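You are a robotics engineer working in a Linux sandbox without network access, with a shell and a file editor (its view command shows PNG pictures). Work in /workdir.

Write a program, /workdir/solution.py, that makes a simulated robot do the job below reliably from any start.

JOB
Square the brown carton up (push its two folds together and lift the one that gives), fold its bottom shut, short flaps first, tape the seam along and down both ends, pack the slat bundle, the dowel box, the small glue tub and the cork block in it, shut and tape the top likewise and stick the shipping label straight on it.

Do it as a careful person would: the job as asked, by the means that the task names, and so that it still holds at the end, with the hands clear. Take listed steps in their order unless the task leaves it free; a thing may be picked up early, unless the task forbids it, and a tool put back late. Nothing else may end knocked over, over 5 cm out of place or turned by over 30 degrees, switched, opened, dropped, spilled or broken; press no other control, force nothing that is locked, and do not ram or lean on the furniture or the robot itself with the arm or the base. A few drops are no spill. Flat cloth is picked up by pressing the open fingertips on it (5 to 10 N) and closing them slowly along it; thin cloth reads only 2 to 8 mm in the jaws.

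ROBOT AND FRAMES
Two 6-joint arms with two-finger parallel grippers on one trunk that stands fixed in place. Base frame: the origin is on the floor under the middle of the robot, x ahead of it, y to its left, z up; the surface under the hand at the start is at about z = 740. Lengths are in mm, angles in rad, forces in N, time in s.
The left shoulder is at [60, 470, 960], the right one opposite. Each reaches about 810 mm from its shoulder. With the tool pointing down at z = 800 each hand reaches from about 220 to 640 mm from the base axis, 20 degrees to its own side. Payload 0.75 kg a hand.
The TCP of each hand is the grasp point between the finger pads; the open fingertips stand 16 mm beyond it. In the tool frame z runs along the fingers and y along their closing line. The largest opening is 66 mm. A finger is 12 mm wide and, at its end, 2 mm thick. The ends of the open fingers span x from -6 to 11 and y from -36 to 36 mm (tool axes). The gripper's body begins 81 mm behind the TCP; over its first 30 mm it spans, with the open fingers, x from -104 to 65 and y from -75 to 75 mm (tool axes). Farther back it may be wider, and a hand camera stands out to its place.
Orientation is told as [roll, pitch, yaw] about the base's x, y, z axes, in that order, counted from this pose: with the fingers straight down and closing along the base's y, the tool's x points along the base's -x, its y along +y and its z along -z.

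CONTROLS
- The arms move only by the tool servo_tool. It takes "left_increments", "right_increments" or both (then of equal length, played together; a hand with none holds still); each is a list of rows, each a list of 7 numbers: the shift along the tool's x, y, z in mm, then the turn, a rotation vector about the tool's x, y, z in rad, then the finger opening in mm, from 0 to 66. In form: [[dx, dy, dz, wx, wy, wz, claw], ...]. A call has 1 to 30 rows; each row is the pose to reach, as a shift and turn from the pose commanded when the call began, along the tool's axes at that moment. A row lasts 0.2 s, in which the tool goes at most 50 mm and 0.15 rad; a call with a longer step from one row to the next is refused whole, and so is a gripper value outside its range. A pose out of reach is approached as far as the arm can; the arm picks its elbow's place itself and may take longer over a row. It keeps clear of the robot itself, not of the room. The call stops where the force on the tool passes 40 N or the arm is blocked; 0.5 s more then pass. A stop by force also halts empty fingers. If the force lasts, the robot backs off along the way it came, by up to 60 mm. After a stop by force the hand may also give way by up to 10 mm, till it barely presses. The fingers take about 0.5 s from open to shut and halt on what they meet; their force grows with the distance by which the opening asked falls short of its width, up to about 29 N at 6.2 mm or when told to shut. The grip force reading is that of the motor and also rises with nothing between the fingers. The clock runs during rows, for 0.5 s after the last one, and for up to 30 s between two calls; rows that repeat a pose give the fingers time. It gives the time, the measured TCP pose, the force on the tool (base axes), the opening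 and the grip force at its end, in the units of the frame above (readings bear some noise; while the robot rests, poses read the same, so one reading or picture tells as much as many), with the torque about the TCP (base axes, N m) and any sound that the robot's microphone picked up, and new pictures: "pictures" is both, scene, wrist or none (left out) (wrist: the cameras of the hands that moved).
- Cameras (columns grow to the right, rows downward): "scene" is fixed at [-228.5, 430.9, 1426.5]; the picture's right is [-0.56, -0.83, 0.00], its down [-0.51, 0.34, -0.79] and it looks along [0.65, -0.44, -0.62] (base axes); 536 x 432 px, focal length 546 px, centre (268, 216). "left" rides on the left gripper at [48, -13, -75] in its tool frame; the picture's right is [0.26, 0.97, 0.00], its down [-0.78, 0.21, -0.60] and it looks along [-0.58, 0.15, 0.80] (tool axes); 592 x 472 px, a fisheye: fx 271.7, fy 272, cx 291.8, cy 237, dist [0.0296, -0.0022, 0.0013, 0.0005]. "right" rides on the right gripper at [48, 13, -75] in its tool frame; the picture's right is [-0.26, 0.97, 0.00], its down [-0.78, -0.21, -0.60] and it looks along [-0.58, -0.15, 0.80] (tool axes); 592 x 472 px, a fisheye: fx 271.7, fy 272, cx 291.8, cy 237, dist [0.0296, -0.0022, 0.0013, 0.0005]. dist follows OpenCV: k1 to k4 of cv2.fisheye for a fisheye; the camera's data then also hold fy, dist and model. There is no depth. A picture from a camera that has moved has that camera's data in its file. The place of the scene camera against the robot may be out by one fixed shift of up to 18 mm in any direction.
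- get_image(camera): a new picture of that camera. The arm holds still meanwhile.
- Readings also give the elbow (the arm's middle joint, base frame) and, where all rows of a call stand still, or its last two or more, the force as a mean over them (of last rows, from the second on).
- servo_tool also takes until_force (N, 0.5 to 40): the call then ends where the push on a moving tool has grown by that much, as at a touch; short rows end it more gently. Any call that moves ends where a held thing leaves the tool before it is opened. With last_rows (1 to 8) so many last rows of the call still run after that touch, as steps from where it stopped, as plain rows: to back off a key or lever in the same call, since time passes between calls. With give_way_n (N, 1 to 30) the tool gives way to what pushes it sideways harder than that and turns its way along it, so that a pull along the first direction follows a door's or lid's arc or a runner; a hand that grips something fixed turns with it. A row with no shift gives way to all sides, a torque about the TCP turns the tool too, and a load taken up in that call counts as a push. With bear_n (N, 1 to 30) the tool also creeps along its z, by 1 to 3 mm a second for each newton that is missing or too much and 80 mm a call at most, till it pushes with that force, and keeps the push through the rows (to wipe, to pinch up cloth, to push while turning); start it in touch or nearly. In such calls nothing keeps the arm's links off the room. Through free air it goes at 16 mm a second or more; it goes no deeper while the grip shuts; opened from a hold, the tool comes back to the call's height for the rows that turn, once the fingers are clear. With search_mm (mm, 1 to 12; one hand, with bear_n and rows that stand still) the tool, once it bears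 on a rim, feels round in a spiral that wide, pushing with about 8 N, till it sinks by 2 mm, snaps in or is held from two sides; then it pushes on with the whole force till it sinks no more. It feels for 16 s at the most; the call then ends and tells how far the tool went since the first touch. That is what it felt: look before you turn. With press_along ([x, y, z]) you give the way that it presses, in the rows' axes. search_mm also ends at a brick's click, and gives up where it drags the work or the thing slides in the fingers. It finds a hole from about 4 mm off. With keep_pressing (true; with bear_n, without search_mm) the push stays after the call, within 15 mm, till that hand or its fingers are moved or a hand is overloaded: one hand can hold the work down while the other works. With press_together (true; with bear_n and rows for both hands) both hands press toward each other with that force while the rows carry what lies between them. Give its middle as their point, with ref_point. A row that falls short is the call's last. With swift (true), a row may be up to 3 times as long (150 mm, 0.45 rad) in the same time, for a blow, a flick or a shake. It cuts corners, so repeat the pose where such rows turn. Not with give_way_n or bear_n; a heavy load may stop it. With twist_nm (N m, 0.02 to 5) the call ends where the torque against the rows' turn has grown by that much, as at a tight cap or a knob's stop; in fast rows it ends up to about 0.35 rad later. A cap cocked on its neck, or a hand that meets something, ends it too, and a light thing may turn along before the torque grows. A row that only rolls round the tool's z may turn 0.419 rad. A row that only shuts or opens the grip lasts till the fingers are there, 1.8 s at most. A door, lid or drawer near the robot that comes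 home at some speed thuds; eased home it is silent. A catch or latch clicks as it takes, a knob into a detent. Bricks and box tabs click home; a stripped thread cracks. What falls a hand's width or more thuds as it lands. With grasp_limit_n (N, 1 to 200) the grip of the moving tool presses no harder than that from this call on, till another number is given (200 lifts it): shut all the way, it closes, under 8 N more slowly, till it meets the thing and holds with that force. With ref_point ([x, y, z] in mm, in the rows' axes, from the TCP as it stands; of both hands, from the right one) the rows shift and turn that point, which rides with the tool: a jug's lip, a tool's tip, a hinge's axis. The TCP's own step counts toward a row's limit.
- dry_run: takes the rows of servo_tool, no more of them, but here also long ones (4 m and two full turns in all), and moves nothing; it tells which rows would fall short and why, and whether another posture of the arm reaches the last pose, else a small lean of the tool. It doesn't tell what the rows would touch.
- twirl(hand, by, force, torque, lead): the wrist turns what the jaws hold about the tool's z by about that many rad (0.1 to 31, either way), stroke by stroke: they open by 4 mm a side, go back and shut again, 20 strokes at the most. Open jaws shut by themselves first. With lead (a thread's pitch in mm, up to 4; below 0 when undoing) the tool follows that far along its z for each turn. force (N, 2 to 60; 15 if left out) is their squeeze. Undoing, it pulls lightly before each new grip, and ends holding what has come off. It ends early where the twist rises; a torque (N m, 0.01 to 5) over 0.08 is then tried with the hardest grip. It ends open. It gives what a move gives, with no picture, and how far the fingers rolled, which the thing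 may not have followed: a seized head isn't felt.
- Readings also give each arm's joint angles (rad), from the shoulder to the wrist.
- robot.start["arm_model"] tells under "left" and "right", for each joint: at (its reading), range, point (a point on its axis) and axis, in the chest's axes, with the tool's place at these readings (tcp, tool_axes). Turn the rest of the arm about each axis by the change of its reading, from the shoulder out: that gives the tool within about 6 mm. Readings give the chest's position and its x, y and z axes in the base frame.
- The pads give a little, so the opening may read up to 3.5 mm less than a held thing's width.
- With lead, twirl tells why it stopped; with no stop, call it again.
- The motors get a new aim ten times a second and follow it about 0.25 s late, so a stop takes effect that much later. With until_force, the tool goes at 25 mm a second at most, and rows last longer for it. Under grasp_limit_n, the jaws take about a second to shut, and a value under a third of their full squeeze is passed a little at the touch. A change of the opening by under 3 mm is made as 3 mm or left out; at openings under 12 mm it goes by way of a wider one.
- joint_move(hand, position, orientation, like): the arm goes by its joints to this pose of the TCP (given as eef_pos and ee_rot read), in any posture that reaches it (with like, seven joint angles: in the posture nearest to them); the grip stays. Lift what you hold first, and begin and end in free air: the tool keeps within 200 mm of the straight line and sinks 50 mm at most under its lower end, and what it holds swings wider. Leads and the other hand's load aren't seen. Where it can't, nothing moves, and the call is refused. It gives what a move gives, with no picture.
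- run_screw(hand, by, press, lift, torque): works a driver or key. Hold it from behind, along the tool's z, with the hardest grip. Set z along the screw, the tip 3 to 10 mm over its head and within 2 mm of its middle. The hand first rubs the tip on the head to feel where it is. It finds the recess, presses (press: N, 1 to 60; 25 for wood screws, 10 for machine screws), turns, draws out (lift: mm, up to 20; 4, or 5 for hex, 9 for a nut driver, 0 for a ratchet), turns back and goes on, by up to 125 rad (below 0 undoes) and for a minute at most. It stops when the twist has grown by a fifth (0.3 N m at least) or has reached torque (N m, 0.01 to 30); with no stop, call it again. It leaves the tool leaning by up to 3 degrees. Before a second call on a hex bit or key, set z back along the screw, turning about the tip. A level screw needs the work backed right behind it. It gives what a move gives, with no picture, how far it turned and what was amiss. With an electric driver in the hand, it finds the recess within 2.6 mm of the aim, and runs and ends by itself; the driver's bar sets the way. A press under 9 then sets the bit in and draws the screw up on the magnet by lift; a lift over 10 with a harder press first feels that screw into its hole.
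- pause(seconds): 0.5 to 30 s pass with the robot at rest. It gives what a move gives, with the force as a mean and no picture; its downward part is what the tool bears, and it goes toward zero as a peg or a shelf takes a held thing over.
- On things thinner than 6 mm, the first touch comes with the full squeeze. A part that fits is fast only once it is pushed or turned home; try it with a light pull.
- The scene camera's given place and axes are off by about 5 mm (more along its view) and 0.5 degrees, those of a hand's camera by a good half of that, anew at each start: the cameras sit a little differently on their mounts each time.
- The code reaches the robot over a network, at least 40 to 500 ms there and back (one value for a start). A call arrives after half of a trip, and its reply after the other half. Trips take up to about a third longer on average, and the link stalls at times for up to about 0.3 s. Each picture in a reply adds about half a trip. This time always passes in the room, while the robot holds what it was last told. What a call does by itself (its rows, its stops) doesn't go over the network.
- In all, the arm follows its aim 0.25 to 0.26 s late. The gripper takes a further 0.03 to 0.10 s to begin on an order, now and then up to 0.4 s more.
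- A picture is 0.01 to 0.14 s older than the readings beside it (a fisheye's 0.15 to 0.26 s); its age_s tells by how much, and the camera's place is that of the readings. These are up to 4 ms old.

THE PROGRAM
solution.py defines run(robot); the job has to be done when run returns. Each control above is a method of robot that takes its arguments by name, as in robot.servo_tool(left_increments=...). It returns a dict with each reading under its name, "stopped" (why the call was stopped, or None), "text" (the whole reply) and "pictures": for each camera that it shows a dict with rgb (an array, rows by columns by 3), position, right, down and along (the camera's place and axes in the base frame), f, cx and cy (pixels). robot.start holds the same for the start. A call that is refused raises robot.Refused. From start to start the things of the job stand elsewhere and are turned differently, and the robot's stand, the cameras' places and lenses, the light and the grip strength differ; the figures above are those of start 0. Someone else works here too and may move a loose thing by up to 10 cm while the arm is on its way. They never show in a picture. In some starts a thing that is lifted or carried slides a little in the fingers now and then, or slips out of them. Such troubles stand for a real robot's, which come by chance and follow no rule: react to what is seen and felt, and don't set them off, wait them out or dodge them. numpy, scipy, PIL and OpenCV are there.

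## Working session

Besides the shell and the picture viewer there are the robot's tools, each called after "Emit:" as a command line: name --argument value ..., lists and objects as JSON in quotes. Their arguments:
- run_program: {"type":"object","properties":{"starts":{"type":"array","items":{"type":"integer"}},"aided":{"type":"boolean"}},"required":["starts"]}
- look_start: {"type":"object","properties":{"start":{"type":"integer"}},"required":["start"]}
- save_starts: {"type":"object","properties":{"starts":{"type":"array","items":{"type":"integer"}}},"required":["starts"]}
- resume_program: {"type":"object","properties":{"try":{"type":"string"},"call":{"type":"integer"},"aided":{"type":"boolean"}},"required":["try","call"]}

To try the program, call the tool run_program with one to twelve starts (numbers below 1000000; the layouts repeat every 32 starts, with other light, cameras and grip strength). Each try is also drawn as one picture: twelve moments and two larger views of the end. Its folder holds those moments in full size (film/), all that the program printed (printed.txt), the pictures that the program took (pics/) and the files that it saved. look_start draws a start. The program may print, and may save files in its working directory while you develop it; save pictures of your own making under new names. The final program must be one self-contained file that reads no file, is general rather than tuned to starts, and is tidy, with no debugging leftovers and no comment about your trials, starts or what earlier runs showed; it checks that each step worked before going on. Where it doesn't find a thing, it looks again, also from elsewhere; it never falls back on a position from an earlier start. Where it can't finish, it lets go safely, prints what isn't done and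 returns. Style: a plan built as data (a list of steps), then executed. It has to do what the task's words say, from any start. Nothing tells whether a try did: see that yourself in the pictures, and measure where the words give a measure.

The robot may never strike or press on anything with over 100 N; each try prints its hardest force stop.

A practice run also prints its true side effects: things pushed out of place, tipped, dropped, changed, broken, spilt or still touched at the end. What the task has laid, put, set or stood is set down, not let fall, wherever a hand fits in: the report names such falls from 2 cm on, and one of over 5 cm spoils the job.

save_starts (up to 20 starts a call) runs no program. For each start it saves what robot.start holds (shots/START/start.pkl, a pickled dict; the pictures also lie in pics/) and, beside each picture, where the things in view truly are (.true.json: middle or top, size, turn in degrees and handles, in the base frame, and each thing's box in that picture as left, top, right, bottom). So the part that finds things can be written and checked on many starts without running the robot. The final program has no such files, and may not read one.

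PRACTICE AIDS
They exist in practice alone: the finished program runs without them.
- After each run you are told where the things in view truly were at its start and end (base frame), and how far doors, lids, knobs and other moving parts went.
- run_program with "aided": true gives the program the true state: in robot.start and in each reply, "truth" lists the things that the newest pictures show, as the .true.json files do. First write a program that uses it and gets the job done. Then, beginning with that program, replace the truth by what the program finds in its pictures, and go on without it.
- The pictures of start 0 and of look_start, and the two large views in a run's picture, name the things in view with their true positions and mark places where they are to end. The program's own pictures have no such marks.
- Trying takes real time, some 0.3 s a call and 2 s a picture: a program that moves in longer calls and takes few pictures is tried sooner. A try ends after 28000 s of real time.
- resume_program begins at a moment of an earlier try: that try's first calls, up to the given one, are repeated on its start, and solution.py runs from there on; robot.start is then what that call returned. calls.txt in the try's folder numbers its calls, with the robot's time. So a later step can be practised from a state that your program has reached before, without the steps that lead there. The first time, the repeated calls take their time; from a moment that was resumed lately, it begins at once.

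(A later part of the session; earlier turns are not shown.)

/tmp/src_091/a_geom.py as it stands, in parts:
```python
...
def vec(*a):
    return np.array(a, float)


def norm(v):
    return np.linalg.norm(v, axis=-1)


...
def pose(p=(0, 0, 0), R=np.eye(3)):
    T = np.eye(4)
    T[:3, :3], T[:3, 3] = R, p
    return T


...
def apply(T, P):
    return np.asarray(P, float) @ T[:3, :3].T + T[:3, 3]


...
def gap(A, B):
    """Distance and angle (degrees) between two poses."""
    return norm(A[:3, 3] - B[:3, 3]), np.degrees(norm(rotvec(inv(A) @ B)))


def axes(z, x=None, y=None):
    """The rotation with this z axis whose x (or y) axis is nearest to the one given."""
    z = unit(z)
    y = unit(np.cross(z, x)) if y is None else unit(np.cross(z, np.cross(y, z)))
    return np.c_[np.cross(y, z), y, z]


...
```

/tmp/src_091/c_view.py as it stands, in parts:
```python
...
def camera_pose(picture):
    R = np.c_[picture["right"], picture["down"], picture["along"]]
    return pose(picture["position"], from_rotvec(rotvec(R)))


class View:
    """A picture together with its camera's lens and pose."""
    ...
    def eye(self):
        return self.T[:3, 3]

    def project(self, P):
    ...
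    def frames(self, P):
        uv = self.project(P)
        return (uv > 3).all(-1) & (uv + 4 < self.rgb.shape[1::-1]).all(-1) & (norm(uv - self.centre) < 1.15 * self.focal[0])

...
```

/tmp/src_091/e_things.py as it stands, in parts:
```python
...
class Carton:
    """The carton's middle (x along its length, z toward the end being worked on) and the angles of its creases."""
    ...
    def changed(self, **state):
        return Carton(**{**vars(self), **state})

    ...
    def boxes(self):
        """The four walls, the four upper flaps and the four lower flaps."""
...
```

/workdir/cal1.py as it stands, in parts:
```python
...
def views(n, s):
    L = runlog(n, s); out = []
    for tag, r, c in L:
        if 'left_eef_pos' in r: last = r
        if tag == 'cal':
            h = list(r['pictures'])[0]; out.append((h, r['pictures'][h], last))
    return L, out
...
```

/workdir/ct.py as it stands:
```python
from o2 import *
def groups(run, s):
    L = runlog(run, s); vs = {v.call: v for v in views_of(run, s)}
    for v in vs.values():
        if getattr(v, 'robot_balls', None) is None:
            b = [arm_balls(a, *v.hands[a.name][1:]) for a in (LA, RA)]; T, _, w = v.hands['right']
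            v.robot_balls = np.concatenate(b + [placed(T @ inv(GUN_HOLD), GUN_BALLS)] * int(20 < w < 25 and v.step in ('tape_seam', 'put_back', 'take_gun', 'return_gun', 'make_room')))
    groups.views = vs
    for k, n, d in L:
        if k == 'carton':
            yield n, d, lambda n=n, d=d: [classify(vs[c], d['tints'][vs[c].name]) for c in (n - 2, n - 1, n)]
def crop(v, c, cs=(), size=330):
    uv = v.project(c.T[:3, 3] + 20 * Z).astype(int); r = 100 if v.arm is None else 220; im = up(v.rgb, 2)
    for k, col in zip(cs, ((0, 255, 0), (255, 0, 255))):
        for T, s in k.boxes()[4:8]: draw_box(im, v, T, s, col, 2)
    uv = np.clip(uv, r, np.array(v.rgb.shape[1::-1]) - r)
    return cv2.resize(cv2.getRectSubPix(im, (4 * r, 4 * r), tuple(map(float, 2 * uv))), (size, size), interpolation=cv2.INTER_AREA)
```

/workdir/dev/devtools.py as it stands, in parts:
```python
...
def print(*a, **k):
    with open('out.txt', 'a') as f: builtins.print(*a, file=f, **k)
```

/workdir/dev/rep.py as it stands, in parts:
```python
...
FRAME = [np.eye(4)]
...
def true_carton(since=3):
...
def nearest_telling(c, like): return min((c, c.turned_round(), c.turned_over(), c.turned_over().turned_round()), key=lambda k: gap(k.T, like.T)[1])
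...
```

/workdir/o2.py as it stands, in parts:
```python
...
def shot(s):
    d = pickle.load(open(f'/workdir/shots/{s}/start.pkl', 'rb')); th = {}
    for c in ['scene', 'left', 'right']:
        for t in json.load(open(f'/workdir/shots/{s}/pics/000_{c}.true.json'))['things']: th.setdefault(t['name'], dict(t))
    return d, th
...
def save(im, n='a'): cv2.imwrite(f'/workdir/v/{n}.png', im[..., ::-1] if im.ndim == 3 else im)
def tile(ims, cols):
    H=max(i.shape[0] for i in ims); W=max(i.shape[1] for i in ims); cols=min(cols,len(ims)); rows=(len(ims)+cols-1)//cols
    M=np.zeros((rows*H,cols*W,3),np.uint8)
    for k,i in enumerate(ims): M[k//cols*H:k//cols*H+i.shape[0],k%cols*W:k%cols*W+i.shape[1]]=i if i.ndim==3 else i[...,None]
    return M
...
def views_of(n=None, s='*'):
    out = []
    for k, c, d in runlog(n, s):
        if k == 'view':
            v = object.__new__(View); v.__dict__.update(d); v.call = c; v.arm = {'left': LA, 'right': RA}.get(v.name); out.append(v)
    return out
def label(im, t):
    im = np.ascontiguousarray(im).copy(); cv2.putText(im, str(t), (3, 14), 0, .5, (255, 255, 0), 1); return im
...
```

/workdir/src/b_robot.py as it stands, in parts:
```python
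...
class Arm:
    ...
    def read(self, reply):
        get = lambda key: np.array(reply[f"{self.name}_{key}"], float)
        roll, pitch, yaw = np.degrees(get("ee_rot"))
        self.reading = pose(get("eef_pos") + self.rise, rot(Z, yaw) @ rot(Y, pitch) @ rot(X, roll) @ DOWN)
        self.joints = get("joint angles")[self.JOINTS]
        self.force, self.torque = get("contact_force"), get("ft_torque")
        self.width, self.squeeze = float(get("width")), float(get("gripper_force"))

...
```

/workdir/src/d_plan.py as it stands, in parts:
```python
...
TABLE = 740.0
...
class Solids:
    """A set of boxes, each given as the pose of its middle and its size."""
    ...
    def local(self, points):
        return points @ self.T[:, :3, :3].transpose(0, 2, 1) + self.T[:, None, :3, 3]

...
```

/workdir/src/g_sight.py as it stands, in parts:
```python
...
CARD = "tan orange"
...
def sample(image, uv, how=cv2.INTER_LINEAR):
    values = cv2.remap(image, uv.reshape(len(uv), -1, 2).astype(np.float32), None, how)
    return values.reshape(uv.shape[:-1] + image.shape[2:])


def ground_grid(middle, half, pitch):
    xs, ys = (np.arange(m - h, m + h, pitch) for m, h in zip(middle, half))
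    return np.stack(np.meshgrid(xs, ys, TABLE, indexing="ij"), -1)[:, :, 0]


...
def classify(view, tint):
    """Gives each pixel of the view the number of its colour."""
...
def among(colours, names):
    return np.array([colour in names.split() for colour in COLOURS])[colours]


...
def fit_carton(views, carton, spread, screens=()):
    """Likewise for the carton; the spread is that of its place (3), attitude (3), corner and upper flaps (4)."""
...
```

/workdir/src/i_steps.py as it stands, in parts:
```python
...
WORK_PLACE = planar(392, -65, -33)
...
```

```bash
cd /workdir; for s in 49 53 55; do SKIP=s,grip,down,touch,contact,R python3 f.py 93 $s | cut -c1-3000; done;  SKIP=s,G,grip,down,touch,contact,R,P,in python3 f.py 93 51 | sed 's/.*<turn_over/<turn_over/'
```

```text
==093_start49
<survey 46>; spot gun 10.0 655., -290., 45; G#67 gun 94 0.80 d 2 0 -2 r 0.4 -1.1 0.2 w21.7 true -1 -1 0; <make_room 79>; C#89 80 0.40 432 34 746 y-69 c3 0 0 0 1 e1.0; <swivel 103>; slide 210; C#108 95 0.41 360 30 745 y-90 c3 0 0 0 0 e2.2; <square_up 131>; <stand_up 153>; <fold_short_flaps 168>; <fold_front_flap 194>; <fold_back_flap 205>; ! 220 row 8 right hand: the held thing left the tool; C#245 150 0.54 445 -52 860 y-50 c88 89 90 89 90 TRUE 445 -53 861 y-49 c88 62 89 53 89 1 0 1 0 a1; C#249 -134 0.22 517 -18 855 y-55 c86 88 90 90 90 TRUE 505 -45 861 y-62 c88 62 89 53 89 1 0 1 0 a7; Trying to shut and tape the bottom: the carton is not where it should be.; L#267 feeder -27 0.13 400 -414 814 y-116 e 0 -1 -1 y-1; <start_afresh 267>; G#274 gun 96 0.81 d 0 1 -7 r 0.2 8.2 0.9 w21.7 true -2 0 -6; <put_back 280>; <fold_front_flap 292>; pick -inf; left -99, -99, -99, -99, -99, -99, -99, -99, -99, -99; None, None, None, None, None, None, None, None, None, None, None, None, 40, 40; Trying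 to shut and tape the bottom: the hands cannot get there.; NOT DONE shut and tape the bottom

==093_start53
<survey 46>; spot slat 3.0 460., 265., 90; G#65 slat 33 0.55 d 0 0 0 r 0 -0.3 0.2 w45.2 true 1 0 1; <make_room 76>; slide 170; <square_up 109>; <stand_up 130>; <fold_short_flaps 146>; <fold_front_flap 173>; C#180 -8 0.35 373 -62 865 y-30 c85 14 89 90 89 TRUE 376 -64 867 y-34 c87 12 90 90 90 1 0 2 0 a8; Trying to shut and tape the bottom: the carton is not where it should be.; <start_afresh 202>; C#212 140 0.50 385 -60 868 y-35 c90 19 90 87 91 TRUE 385 -63 866 y-34 c87 12 90 90 90 1 0 1 0 a4; <fold_front_flap 212>; C#217 106 0.51 383 -61 868 y-35 c89 18 89 87 92 TRUE 384 -63 866 y-35 c87 12 90 90 90 1 0 1 0 a3; C#223 -78 0.29 363 -51 864 y-34 c87 93 90 59 90 TRUE 367 -62 869 y-35 c88 90 90 87 90 2 0 0 0 a10; Trying to shut and tape the bottom: the carton is not where it should be.; NOT DONE shut and tape the bottom

==093_start55
<survey 46>; spot tub 8.0 485., 340., 45; G#64 tub 20 0.57 d 1 0 -3 r -2 5.7 0.1 w53.4 true 2 1 0; spot gun 8.3 505., -265., 0; G#92 gun 70 0.74 d 3 2 -8 r 0.7 9.3 1.4 w21.8 true 1 0 -5; <make_room 102>; C#126 57 0.41 353 58 759 y-83 c13 0 0 1 0 e2.0; <square_up 137>; <stand_up 160>; <fold_short_flaps 178>; <fold_front_flap 204>; <fold_back_flap 216>; L#218 gun 0 0.00 503 -265 769 y0; ! 238 row 10 right hand: the held thing left the tool; C#259 -73 0.24 404 -84 861 y-20 c69 90 90 90 90 TRUE 446 -60 861 y-51 c88 60 89 53 89 -2 0 5 0 a30; Trying to shut and tape the bottom: the carton is not where it should be.; C#272 277 0.58 448 -57 862 y-51 c87 89 90 90 90 TRUE 446 -57 861 y-51 c88 53 89 53 89 2 0 5 0 a0; L#275 feeder -81 0.00 480 -429 813 y-98 e 5 -1 -2 y-3; <start_afresh 275>; G#279 gun -10 0.32 d 3 1 -11 r 5.3 10.8 0.3 w21.8 true 0 1 -18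; <put_back 285>; C#293 233 0.55 447 -57 862 y-52 c88 90 90 90 90 TRUE 446 -57 861 y-51 c88 53 89 53 89 2 0 1 0 a0; tape 0 5 0 0 0 1 4 2 0 0 0; C#300 241 0.56 447 -57 862 y-52 c89 89 90 91 90 TRUE 446 -57 861 y-51 c88 53 89 53 89 2 0 1 0 a1; tape 5 4 0 3 0 8 0 0 0 0 0; C#307 259 0.56 447 -57 862 y-52 c88 90 90 90 90 TRUE 446 -57 861 y-51 c88 53 89 53 89 2 0 1 0 a0; tape 2 5 2 2 3 6 3 0 0 0 1; <fold_back_flap 307>; L#309 gun 20 0.62 497 -283 767 y-5 e 4 -11 -2 y-4; C#323 -12 0.37 465 12 861 y-57 c96 90 90 90 90 TRUE 506 -58 861 y-59 c88 65 89 53 89 2 0 1 0 a2; C#327 -44 0.27 538 15 863 y-58 c88 90 90 90 90 TRUE 524 6 861 y-69 c88 67 89 53 89 2 0 1 0 a11; Trying to shut and tape the bottom: the carton is not where it should be.; G#337 gun 86 0.73 d 2 1 -6 r 0.5 9.2 1.5 w21.8 true 0 0 -3; NOT DONE shut and tape the bottom

==093_start51
<turn_over 361>; <park 364>; pick -0.6 l0; pick -0.5 l0; <slat 400>; L#402 dowel 0 0.00 524 351 757 y-59; <dowel 438>; L#440 tub 0 0.00 577 237 757 y-0 e -1 -2 0 y-0; <tub 476>; L#478 cork 0 0.00 357 301 754 y-83; <cork 514>; <slide_to_work 533>; <fold_short_flaps 549>; <tuck_front_flap 564>; C#575 131 0.70 395 -59 788 y-36 c93 32 53 16 92 TRUE 395 -59 787 y-37 c92 32 87 16 91 90 90 90 90 a0; Trying to shut and tape the top: the back flap does not keep the short flaps down.; C#596 358 0.69 367 -37 788 y-29 c92 14 85 52 82 TRUE 368 -38 787 y-29 c92 14 87 16 86 90 90 90 90 a0; <start_afresh 599>; C#608 257 0.66 367 -39 789 y-29 c93 14 86 51 82 TRUE 367 -38 788 y-29 c92 14 87 18 86 90 90 90 90 a0; <fold_front_flap 613>; pick -17.4 l1; left 47, 46, 42, 42, 30, 30, 23, 23, 11, 11; ease 59, 55, 55, 54, 53, 51, 49, 49, 49, 50, 51, 51, 48, 48; dist 99, 71, 66, 68, 70, 72, 75, 78, 80, 80, 79, 75, 45, 45; ball 45 12 197 -46 894 15 52 -9 -78.; hands 76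, 60, 53, 46, 39, 31, 22, 12, 1, -5, -9, -12, -9, -9; Trying to shut and tape the top: the hands cannot get there.; NOT DONE shut and tape the top
```

```bash
cd /workdir && rm -f v/a.png && cat > /tmp/s1.py <<'E'
from o2 import *
vs=views_of(93,53)
a=[label(v.rgb,f'{v.call}{v.name}') for v in vs if v.call in (178,179,198)]
save(tile(a,3))
E
./py /tmp/s1.py; A=1 python3 f.py 93 53 | sed 's/.*<stand_up/<stand_up/' | tail -1 | cut -c1-700
```

```text
<stand_up 130>; pick 5.9 l0 r1; C#140 411 0.61 391 -65 862 y-33 c84 -2 0 0 -1 e0.7; C#146 324 0.72 394 -63 862 y-35 c88 -3 96 -1 59 e0.8; <fold_short_flaps 146>; pick 16.5 l0; C#152 312 0.69 394 -64 862 y-35 c88 -2 97 -1 59 e1.1; C#158 139 0.60 392 -63 862 y-34 c87 33 85 -2 90 e0.7; pick 19.2 r1; C#167 170 0.65 391 -63 862 y-34 c87 33 85 -2 89 e0.4; C#172 130 0.60 390 -64 861 y-32 c87 32 90 88 90 e2.1; <fold_front_flap 173>; pick 12.9 l0; C#180 -8 0.35 373 -62 865 y-30 c85 14 89 90 89 TRUE 376 -64 867 y-34 c87 12 90 90 90 1 0 2 0 a8; Trying to shut and tape the bottom: the carton is not where it should be.; pick 20.0 l0; pick 20.0 r0; C#199 466 0.69 398 -62 861 y-35 c88 12 84 52 82 e0.6; L#2
```

View /workdir/v/a.png

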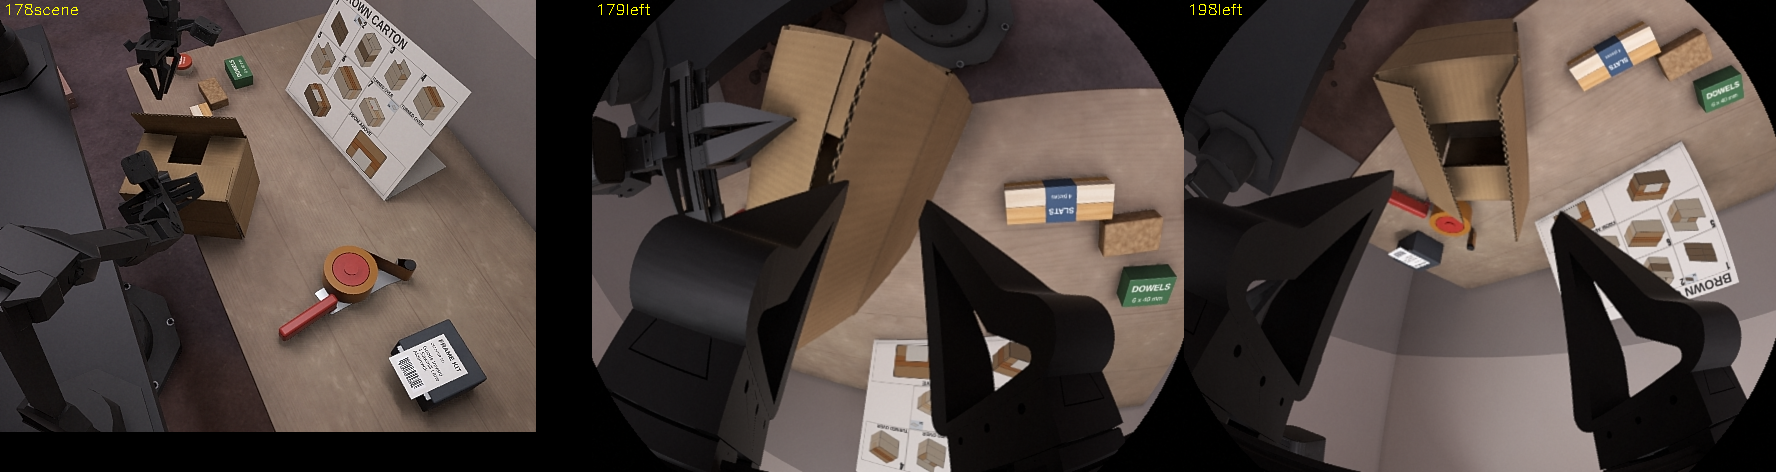

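```bash
cd /workdir && cat > /tmp/s4.py <<'E'
from o2 import *
ims=[]
for s in range(32):
    d,th=shot(s); p=d['pictures']['scene']; v=View(p,camera_pose(p))
    g=ground_grid((450,0),(350,800),5); im=sample(v.rgb,v.project(g))[::-1,::-1].copy()
    px=lambda P:np.int32(np.c_[(800-P[:,1])/5-1,(800-P[:,0])/5-1])
    cv2.polylines(im,[px(apply(WORK_PLACE,np.array([(-110,-75,0),(110,-75,0),(110,75,0),(-110,75,0)])))],True,(0,255,0),1)
    ims.append(label(im[:,50:270],s))
save(tile(ims,6))
E
rm -f v/a.png; ./py /tmp/s4.py; cat tipfit.py | head -20; cat dryall.py | head -70
```

```text
from o2 import *
def survey_of(n,s):
    d=pickle.load(open(f'/workdir/shots/{s}/start.pkl','rb'))
    robot=Robot(type('L',(),dict(start=d)))
    vs=[v for v in views_of(n,s) if v.step=='survey']
    for v in vs: v.arm={'left':robot.left,'right':robot.right}.get(v.name)
    return robot,vs
def tips(w,A):
    g=np.percentile([v.rgb[...,0] for v in w],70,axis=0)
    v0=object.__new__(View); v0.__dict__.update(vars(w[0])); v0.T=A.mount; out=[]
    for side in (-1,1):
        P=vec(9,side*34,16); uv=v0.project(P); a,b=uv.astype(int)
        sub=cv2.resize(g[b-25:b+25,a-25:a+25],None,fx=4,fy=4); m=sub<(sub.max()+sub.min())/2
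        ys,xs=np.nonzero(m); d=unit(v0.project(P+(0,-side*.6,1))-uv); k=np.argmax(xs*d[0]+ys*d[1])
        out.append((P,uv,vec(xs[k],ys[k])/4-.375+(a-25,b-25),sub))
    return v0,out
if __name__=='__main__':
  ims=[]
  for s in (0,2,5,9,19):
    robot,vs=survey_of(82,s)
"""dryall.py LAYOUTS STEPS: kinematic run on layouts from shots"""
import sys, glob, os, builtins
exec(compile(open('/workdir/solution.py').read(), 'solution.py', 'exec'))
print = builtins.print; os.chdir('/tmp'); DRY = True
ROWS = [0]
def _set(a, q):
    a.q, a.aim, a.joints = q, a.fk(q), q - a.offset; a.reading = a.fk(a.joints)
def play(self, tracks, **o):
    ROWS[0] += max(map(len, tracks.values())) + 3
    ms = []
    for k in range(max(map(len, tracks.values()))):
        ms.append(ball_distance(*[loaded_balls(a, a.q, a.opening) for a in self.arms]))
        for a, rows in tracks.items():
            q, w, a.push = rows[min(k, len(rows) - 1)]
            d = gap(a.aim, a.fk(q))
            if d[0] > 48 or d[1] > 8.3 or abs(q - a.q).max() > .5: print('LONG ROW', a.name, d, q - a.q)
            _set(a, q); a.opening = w; a.width = (21 if a.name == 'right' else 50) if w == 0 and ('grasp_limit_n' in o or len(a.cargo) > 1) else w
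    L, R = self.arms; m = ball_distance(*[loaded_balls(a, a.q, a.opening) for a in self.arms])
    m = min(m, *ms)
    if m < 8: print('HANDS CLOSE', round(m), 'bare', round(ball_distance(*[arm_balls(a, a.q, a.opening) for a in self.arms])))
def jump(self, a, q): os.environ.get("J") and print("J", a.name, a.q, q, a.aim[:3, 3].round(), a.fk(q)[:3, 3].round()); _set(a, q); a.synced = True; ROWS[0] += 8
Robot.play, Robot.jump, Robot.look, Robot.call = play, jump, lambda *a: None, lambda *a, **k: dict(text='', stopped=None)
Robot.heard = property(lambda s: 'rip ' * 5 + 'snap', lambda s, v: None)
def _obs(s, *e, **k):
    s.carton = e[0] if e else s.carton
    if s.carton.T[2, 2] > .9 and s.carton.corner == 84: s.carton = s.carton.changed(corner=83)
    return s.carton
def _spot(s, name, *a, **k): s.things[name] = upright(s.things[name], TABLE + LOOKS[name][0]); return True
Job.observe, Job.spot, Job.glance, Job.see_grip = _obs, _spot, lambda *a, **k: [], lambda s, arm: s.held[arm][1]
import json
search = lambda *a: []
colour_misses = lambda *a: ([9], [9])
tape_contrast = lambda *a: np.ones(11) * 50
fit_thing = lambda v, n, T, *a: (50, .7, T)
def make(s):
    d = pickle.load(open(f'/workdir/shots/{s}/start.pkl', 'rb')); TRUTH.clear()
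    for c in ['scene', 'left', 'right']:
        for t in json.load(open(f'/workdir/shots/{s}/pics/000_{c}.true.json'))['things']: TRUTH.setdefault(t['name'], dict(t, seen=0))
    for k, v in json.load(open('/workdir/extra.json')).get(str(s), {}).items(): TRUTH.setdefault(k, v)
    if 'brown carton' not in TRUTH:
        g = ground_of(true_carton()); TRUTH['brown carton'] = dict(centre=g[:3, 3], yaw=heading(g[:3, 0]) - 90, seen=0)
    l = TRUTH['shipping label']['centre']
    TRUTH.setdefault('red tape gun', dict(centre=[520, l[1] + 170, 769], yaw=8)); TRUTH.setdefault('small glue tub', dict(centre=[600, 400, 757], yaw=8))
    job = Job(type('L', (), dict(start=d)))
    job.things = {k: true_pose(k) for k in NAMES if k != 'label'}; t = TRUTH.get('leaflet', dict(centre=[830, TRUTH['brown carton']['centre'][1] - 60, 873], yaw=-90))
    job.things['leaflet'] = planar(*t['centre'][:2], t['yaw'] + 90, 744) @ shift(-96, 0, 0); t = TRUTH['brown carton']
    job.carton = lying(planar(*t['centre'][:2], t['yaw'] + 90, TABLE), 2)
    job.ground = cv2.convexHull(np.float32(np.concatenate([apply(T, CORNERS * size) for T, size in job.boxes()])[:, :2]))
    for a in job.robot.arms: _set(a, HOME)
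    return job
for s in eval(sys.argv[1]):
    job = make(s); out = []
    print = lambda *a, **k: out.append(str(round(max(a[1], -99))) if a[0] == '  pick' and not os.environ.get('V') else ' '.join(map(str, a))) if a[0] not in ('  touch', '  contact', '  grip', '  down', '  tape', '  in', '  label', '  feeder') else 0
    try:
        for n, (title, steps) in enumerate(PLAN):
            if n == 0: continue
            if len(sys.argv) > 2 and str(n) not in sys.argv[2].split(','):
                if n == 2: job.carton = Carton(at_work(), 83)
                if n == 3: job.carton = Carton(at_work(), 87, [90] * 4 + [0] * 4)
                if n == 4: job.carton = at_packing().changed(corner=93)
                if 5 <= n <= 8: job.things.pop(steps[0].keywords['name'])
                if n == 9: job.homes.setdefault('gun', job.things['gun']); job.carton = Carton(at_work(47.5), 93, [90] * 8)
                continue
            out.append(f'|{n}:'); t = time.time()
            for step in steps: step(job)
            if time.time() - t > 15: out.append(f'({time.time() - t:.0f}s)')
    except Failure as e: out.append(f'FAIL {e}')
    builtins.print(s, *out, flush=True, sep=os.environ.get('V') and '\n' or ' ')
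```

View /workdir/v/a.png

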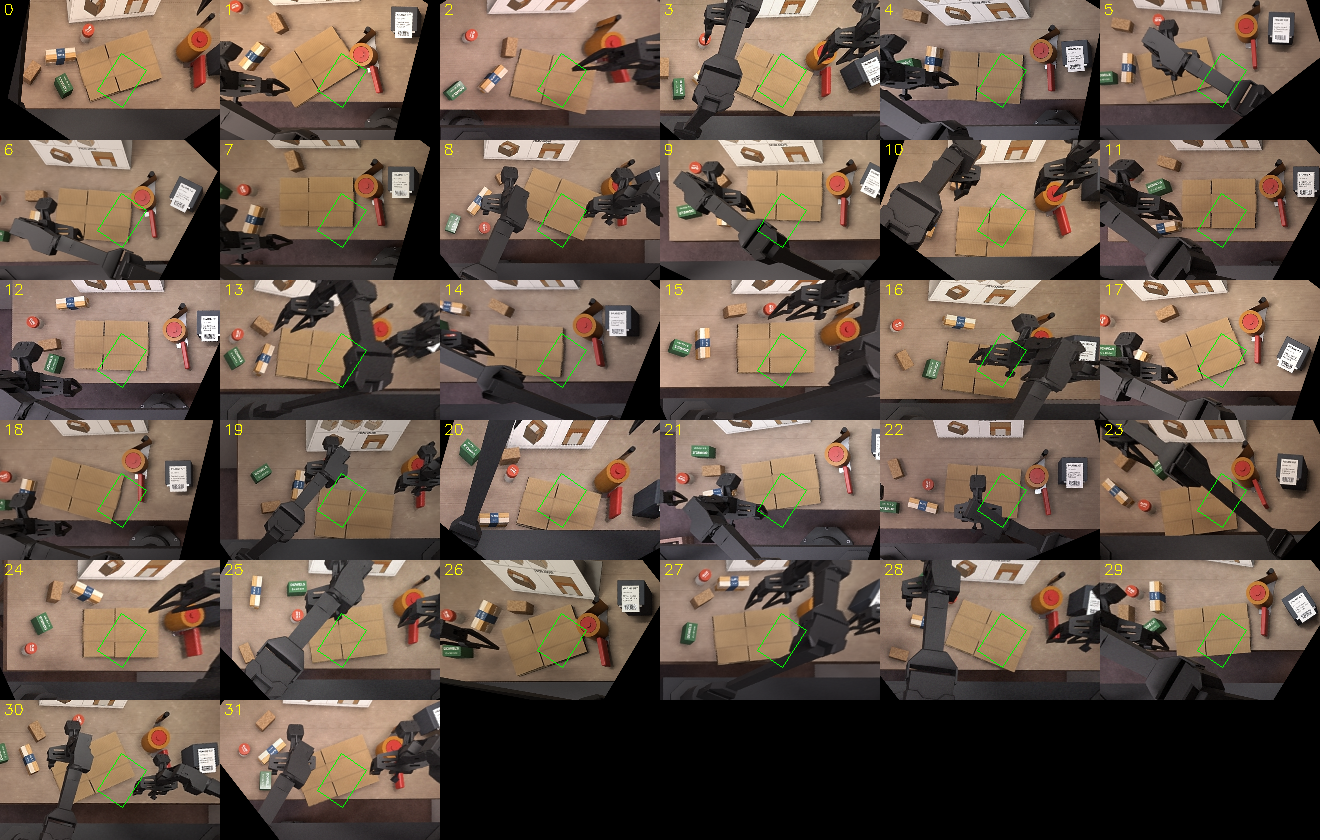

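```bash
cd /workdir
cat > pt4d.py <<'E'
"""collects carton observations of the shutting steps with truth -> /tmp/g4.pkl"""
from ct import *
exec(open('/workdir/dev/rep.py').read().split('def safe')[0]); TRUTH={}
out=[]
for run,s in [(91,s) for s in (40,41,42,45,46)]+[(93,s) for s in (48,49,51,53,55,58)]:
    for n,d,vs in groups(run,s):
        v=groups.views[n]
        if v.step in ('fold_short_flaps','tuck_front_flap','fold_front_flap','fold_back_flap','start_afresh') or s in (49,55) and v.step=='tape_seam':
            TRUTH.clear(); TRUTH.update(v.truth); FRAME[0]=d['frame']; t=nearest_telling(true_carton(2),Carton(**d['got']))
            if t.T[2,2]<.999: continue
            out.append((s,n,v.step,vars(t),d,[{k:x for k,x in vars(groups.views[c]).items() if k not in('arm','truth','shades','colours')} for c in (n-2,n-1,n)]))
pickle.dump(out,open('/tmp/g4.pkl','wb')); print(len(out))
E
./py pt4d.py
cat > pt4.py <<'E'
from o2 import *
import time
I = lambda a: ' '.join(str(int(round(x))) for x in np.ravel(a))
def mk(ds,d):
    o=[]
    for x in ds: v=object.__new__(View); v.__dict__.update(x); v.arm={'left':LA,'right':RA}.get(v.name); o.append(classify(v,d['tints'][v.name]))
    return o
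def region(views, carton, T):
    solids=Solids(carton.boxes()); a=b=0
    for view in views:
        points=apply(pose(T[:3,3]+50*Z,axes(view.eye-T[:3,3]-50*Z,x=X)),ground_grid((0,0),(150,150),5).reshape(-1,3)-TABLE*Z)
        points=points[view.frames(points)]; uv=view.project(points); col=sample(view.colours,uv,cv2.INTER_NEAREST)
        k=col>0; points,uv,col=points[k],uv[k],col[k]
        if not k.any(): continue
        start=solids.local(view.eye[None]); way=solids.local(points)-start+1e-9
        enter,leave=((side*np.sign(way)*solids.half-start)/way for side in (-1,1))
        t=np.where(np.maximum(enter.max(2),0)<leave.min(2),enter.max(2),9); face=np.where(t.min(0)<9,t.argmin(0),-1)
        card=among(col,CARD); br=sample(view.shades,uv)[:,2]
        a+=(card!=(face>=0)).sum()
        for f in set(face[card])-{-1}:
            x=br[card&(face==f)]; b+=np.minimum(abs(x-np.median(x))/30,1).sum()
    return a,b
if __name__=='__main__':
  res=[]
  for s,n,step,t,d,ds in pickle.load(open('/tmp/g4.pkl','rb'))[int(sys.argv[1])::2]:
    vs=mk(ds,d); t=Carton(**t); g=Carton(**d['got'])
    if gap(g.T,t.T)[0]<5: t=t.changed(T=g.T)
    alts=[]
    for i,vals in ((0,(0,14,33,52,90)),(2,(0,16,52,90)),(1,(0,55,88)),(3,(0,55,88))):
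        for a in vals:
            f=t.flaps.copy(); f[i]=a
            if abs(a-t.flaps[i])>24 and not (f[[0,2]].max()>40 and f[[1,3]].min()<70) and not (f[[0,2]].max()>10 and f[[1,3]].min()<30): alts.append((i,t.changed(flaps=f)))
    def sc(c):
        spread=np.r_[3,3,2,.2,.2,2,2,1,1,1,1]
        return (fit_carton(vs,c,spread)[0],*region(vs,c,t.T))
    s0=vec(*sc(t))
    for i,c in alts: res.append((s,n,step,i,round(t.flaps[i]),c.flaps[i],*((s0-sc(c))*(1,-1,-1))))
  pickle.dump(res,open(f'/tmp/r4_{sys.argv[1]}.pkl','wb'))
E
(./py pt4.py 0 & ./py pt4.py 1; wait); cat > pt4s.py <<'E'
import pickle,numpy as np
R=sum((pickle.load(open(f'/tmp/r4_{k}.pkl','rb')) for k in (0,1)),[]); M=np.array([r[6:] for r in R]); print(len(R))
for w in ((1,0,0),(0,1,0),(0,0,1),(0,1,1),(1,.3,.3),(1,.5,.5),(1,1,1),(1,1,.5),(1,1,0),(1,.5,1)):
    x=M@w; print(w,'wrong',(x<=0).sum(),np.percentile(x,(0,1,5,25,50)).round())
for r in sorted(R,key=lambda r:np.dot(r[6:],(1,.5,.5)))[:14]: print(*r[:6],np.round(r[6:]))
E
python3 pt4s.py
```

```text
179
982
(1, 0, 0) wrong 18 [-22.  -3.  13.  44.  70.]
(0, 1, 0) wrong 16 [-95.   0.   7.  64. 232.]
(0, 0, 1) wrong 404 [-347. -294. -209.  -53.   15.]
(0, 1, 1) wrong 26 [-227.  -56.   26.   96.  208.]
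(1, 0.3, 0.3) wrong 5 [ -5.   3.  28.  86. 140.]
(1, 0.5, 0.5) wrong 5 [-44.   7.  34. 107. 182.]
(1, 1, 1) wrong 13 [-157.  -19.   49.  157.  283.]
(1, 1, 0.5) wrong 2 [-41.  10.  44. 150. 299.]
(1, 1, 0) wrong 7 [-24.   7.  32. 131. 311.]
(1, 0.5, 1) wrong 34 [-196.  -70.   18.   98.  172.]
49 249 tape_seam 0 62 33.0 [  70.   30. -257.]
46 489 tuck_front_flap 2 36 0.0 [  48.  177. -332.]
55 259 tape_seam 0 60 90.0 [  24.   60. -156.]
55 323 tape_seam 0 65 33.0 [  14.   38. -102.]
55 327 tape_seam 0 67 33.0 [  36.   42. -148.]
46 489 tuck_front_flap 2 36 90.0 [  27.   61. -113.]
41 550 tuck_front_flap 2 34 90.0 [  36.   58. -125.]
53 167 fold_front_flap 1 88 55.0 [-6.  9. 11.]
58 580 fold_front_flap 1 87 55.0 [ 3.  6. -1.]
53 158 fold_front_flap 1 88 55.0 [-1. -1. 15.]
51 575 fold_front_flap 2 16 90.0 [ 71. -95. -32.]
48 200 fold_front_flap 1 88 55.0 [3. 5. 3.]
46 515 fold_front_flap 1 87 55.0 [-15.  23.  21.]
51 560 tuck_front_flap 2 37 90.0 [  53.   73. -164.]
```

```bash
cd /workdir && cat > mv.py <<'E'
"""mv.py RUN : true moves of things between logged views"""
from o2 import *
for d in sorted(glob.glob(f'/workdir/runs/{int(sys.argv[1]):03d}_*')):
    last={}; o=[]
    for k,n,v in pickle.load(open(d+'/log.pkl','rb')):
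        if k!='view': continue
        for name in ('slat bundle','dowel box','small glue tub','cork block','red tape gun','label feeder','leaflet'):
            t=v['truth'].get(name)
            if t and t['seen']==n:
                p=np.array(t['centre']); held=min(norm(h[0][:3,3]-p) for h in v['hands'].values())<120
                if name in last and norm(p-last[name][1])>6 and not held and not last[name][2]: o.append(f"{name} #{last[name][0]}-{n} {v['step']} {last[name][1].round()}->{p.round()}")
                last[name]=(n,p,held)
    print(d[-2:],*o,sep='; ')
E
./py mv.py 89; ./py mv.py 91; ./py mv.py 93
```

```text
32
33
34; slat bundle #488-492 slide_to_work [347.  47. 762.]->[349.   2. 762.]; slat bundle #494-499 slide_to_work [349.   2. 762.]->[352. -48. 762.]; dowel box #486-509 fold_short_flaps [410. -17. 764.]->[ 412. -115.  764.]
35; slat bundle #446-450 slide_to_work [347.  49. 762.]->[349.   6. 762.]; dowel box #446-450 slide_to_work [415. -14. 764.]->[413. -61. 764.]; slat bundle #452-457 slide_to_work [349.   6. 762.]->[354. -43. 762.]; dowel box #452-457 slide_to_work [413. -61. 764.]->[ 414. -114.  764.]
36
37
38; slat bundle #506-510 slide_to_work [340.  53. 762.]->[346.   5. 762.]; dowel box #506-510 slide_to_work [409.  -6. 764.]->[411. -57. 764.]; slat bundle #512-517 slide_to_work [346.   5. 762.]->[350. -40. 762.]; dowel box #512-517 slide_to_work [411. -57. 764.]->[ 412. -105.  764.]; dowel box #561-586 fold_back_flap [405. -95. 764.]->[412. -78. 764.]
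39; slat bundle #484-488 slide_to_work [348.  48. 762.]->[349.   4. 762.]; dowel box #484-488 slide_to_work [412.  -9. 764.]->[411. -55. 764.]; slat bundle #490-495 slide_to_work [349.   4. 762.]->[354. -46. 762.]; dowel box #490-495 slide_to_work [411. -55. 764.]->[ 414. -107.  764.]
40
41; slat bundle #509-513 slide_to_work [348.  49. 762.]->[349.   3. 763.]; slat bundle #515-520 slide_to_work [349.   3. 763.]->[352. -41. 762.]; dowel box #507-531 fold_short_flaps [415. -13. 764.]->[ 412. -111.  764.]
42; slat bundle #434-438 slide_to_work [355.  56. 762.]->[356.  11. 762.]; dowel box #434-438 slide_to_work [421.  -8. 764.]->[421. -55. 764.]; cork block #434-438 slide_to_work [420.  -4. 795.]->[420. -51. 795.]; slat bundle #440-445 slide_to_work [356.  11. 762.]->[362. -40. 762.]; dowel box #440-445 slide_to_work [421. -55. 764.]->[ 421. -111.  764.]; cork block #440-445 slide_to_work [420. -51. 795.]->[ 420. -106.  795.]; dowel box #497-508 fold_back_flap [ 420. -101.  764.]->[428. -94. 764.]; cork block #497-514 fold_back_flap [422. -99. 795.]->[429. -92. 795.]
43; slat bundle #491-495 slide_to_work [344.  48. 762.]->[343.   4. 762.]; dowel box #491-495 slide_to_work [412. -13. 764.]->[409. -60. 764.]; slat bundle #497-502 slide_to_work [343.   4. 762.]->[349. -40. 762.]; dowel box #497-502 slide_to_work [409. -60. 764.]->[ 409. -109.  764.]
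44; slat bundle #479-483 slide_to_work [346.  47. 762.]->[346.   4. 762.]; dowel box #479-483 slide_to_work [409. -12. 764.]->[406. -58. 764.]; slat bundle #485-490 slide_to_work [346.   4. 762.]->[352. -47. 762.]; dowel box #485-490 slide_to_work [405. -58. 764.]->[ 409. -112.  764.]
45; slat bundle #498-502 slide_to_work [352.  56. 762.]->[357.  11. 762.]; dowel box #498-502 slide_to_work [417.  -7. 764.]->[421. -54. 764.]; slat bundle #504-509 slide_to_work [357.  11. 762.]->[358. -40. 762.]; dowel box #504-509 slide_to_work [421. -54. 764.]->[ 418. -109.  764.]
46; slat bundle #449-453 slide_to_work [350.  41. 762.]->[350.  -5. 763.]; slat bundle #455-460 slide_to_work [350.  -5. 763.]->[357. -48. 762.]; dowel box #447-471 fold_short_flaps [418. -18. 764.]->[ 415. -117.  764.]
47; slat bundle #517-521 slide_to_work [346.  53. 762.]->[346.   9. 762.]; dowel box #517-521 slide_to_work [416. -12. 764.]->[415. -58. 764.]; slat bundle #523-528 slide_to_work [346.   8. 762.]->[351. -37. 762.]; dowel box #523-528 slide_to_work [414. -58. 764.]->[ 415. -107.  764.]; slat bundle #560-576 start_afresh [336.  10. 826.]->[271.  20. 818.]
48; slat bundle #503-507 slide_to_work [340.  50. 762.]->[340.   5. 762.]; dowel box #503-507 slide_to_work [408. -12. 764.]->[404. -61. 764.]; slat bundle #509-514 slide_to_work [340.   5. 762.]->[348. -41. 762.]; dowel box #509-514 slide_to_work [404. -61. 764.]->[ 408. -111.  764.]
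49
50; slat bundle #481-485 slide_to_work [348.  51. 762.]->[349.   8. 762.]; slat bundle #487-492 slide_to_work [349.   7. 762.]->[353. -43. 762.]; dowel box #479-502 fold_short_flaps [414. -12. 764.]->[ 412. -112.  764.]
51; slat bundle #520-524 slide_to_work [346.  55. 762.]->[350.  12. 762.]; dowel box #520-524 slide_to_work [413.  -5. 764.]->[413. -52. 764.]; slat bundle #526-531 slide_to_work [350.  12. 762.]->[355. -38. 762.]; dowel box #526-531 slide_to_work [413. -52. 764.]->[ 416. -104.  764.]; small glue tub #575-594 start_afresh [335. -62. 794.]->[309. -44. 795.]; dowel box #573-595 start_afresh [ 415. -100.  764.]->[393. -74. 764.]; dowel box #608-611 fold_front_flap [393. -75. 764.]->[ 389. -122.  764.]
52; slat bundle #447-451 slide_to_work [352.  47. 762.]->[356.   4. 762.]; dowel box #447-451 slide_to_work [420. -12. 764.]->[421. -58. 764.]; slat bundle #453-458 slide_to_work [356.   4. 762.]->[360. -42. 762.]; dowel box #453-458 slide_to_work [421. -58. 764.]->[ 419. -109.  764.]
53; slat bundle #98-102 square_up [458. 267. 755.]->[488. 124. 755.]
54; slat bundle #462-466 slide_to_work [346.  45. 762.]->[350.   0. 762.]; slat bundle #468-473 slide_to_work [349.   0. 762.]->[350. -49. 762.]; dowel box #460-483 fold_short_flaps [413. -17. 764.]->[ 410. -117.  764.]
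55
56; slat bundle #526-530 slide_to_work [351.  52. 762.]->[353.   8. 762.]; dowel box #526-530 slide_to_work [419.  -7. 764.]->[417. -54. 764.]; slat bundle #532-537 slide_to_work [353.   8. 762.]->[356. -37. 762.]; dowel box #532-546 fold_short_flaps [417. -54. 764.]->[ 416. -103.  764.]
57; slat bundle #417-421 slide_to_work [351.  51. 762.]->[353.   7. 762.]; slat bundle #423-428 slide_to_work [353.   7. 762.]->[354. -41. 762.]; dowel box #415-439 fold_short_flaps [414.  -9. 764.]->[ 412. -106.  764.]
58; slat bundle #516-520 slide_to_work [350.  46. 762.]->[353.   0. 762.]; slat bundle #522-527 slide_to_work [353.   0. 763.]->[358. -40. 762.]; dowel box #514-536 fold_short_flaps [418. -13. 764.]->[ 416. -110.  764.]
59; slat bundle #511-515 slide_to_work [345.  50. 762.]->[348.   4. 762.]; dowel box #511-515 slide_to_work [403. -13. 764.]->[404. -60. 764.]; slat bundle #517-522 slide_to_work [348.   4. 762.]->[358. -47. 762.]; dowel box #517-522 slide_to_work [404. -60. 764.]->[ 410. -115.  764.]
```

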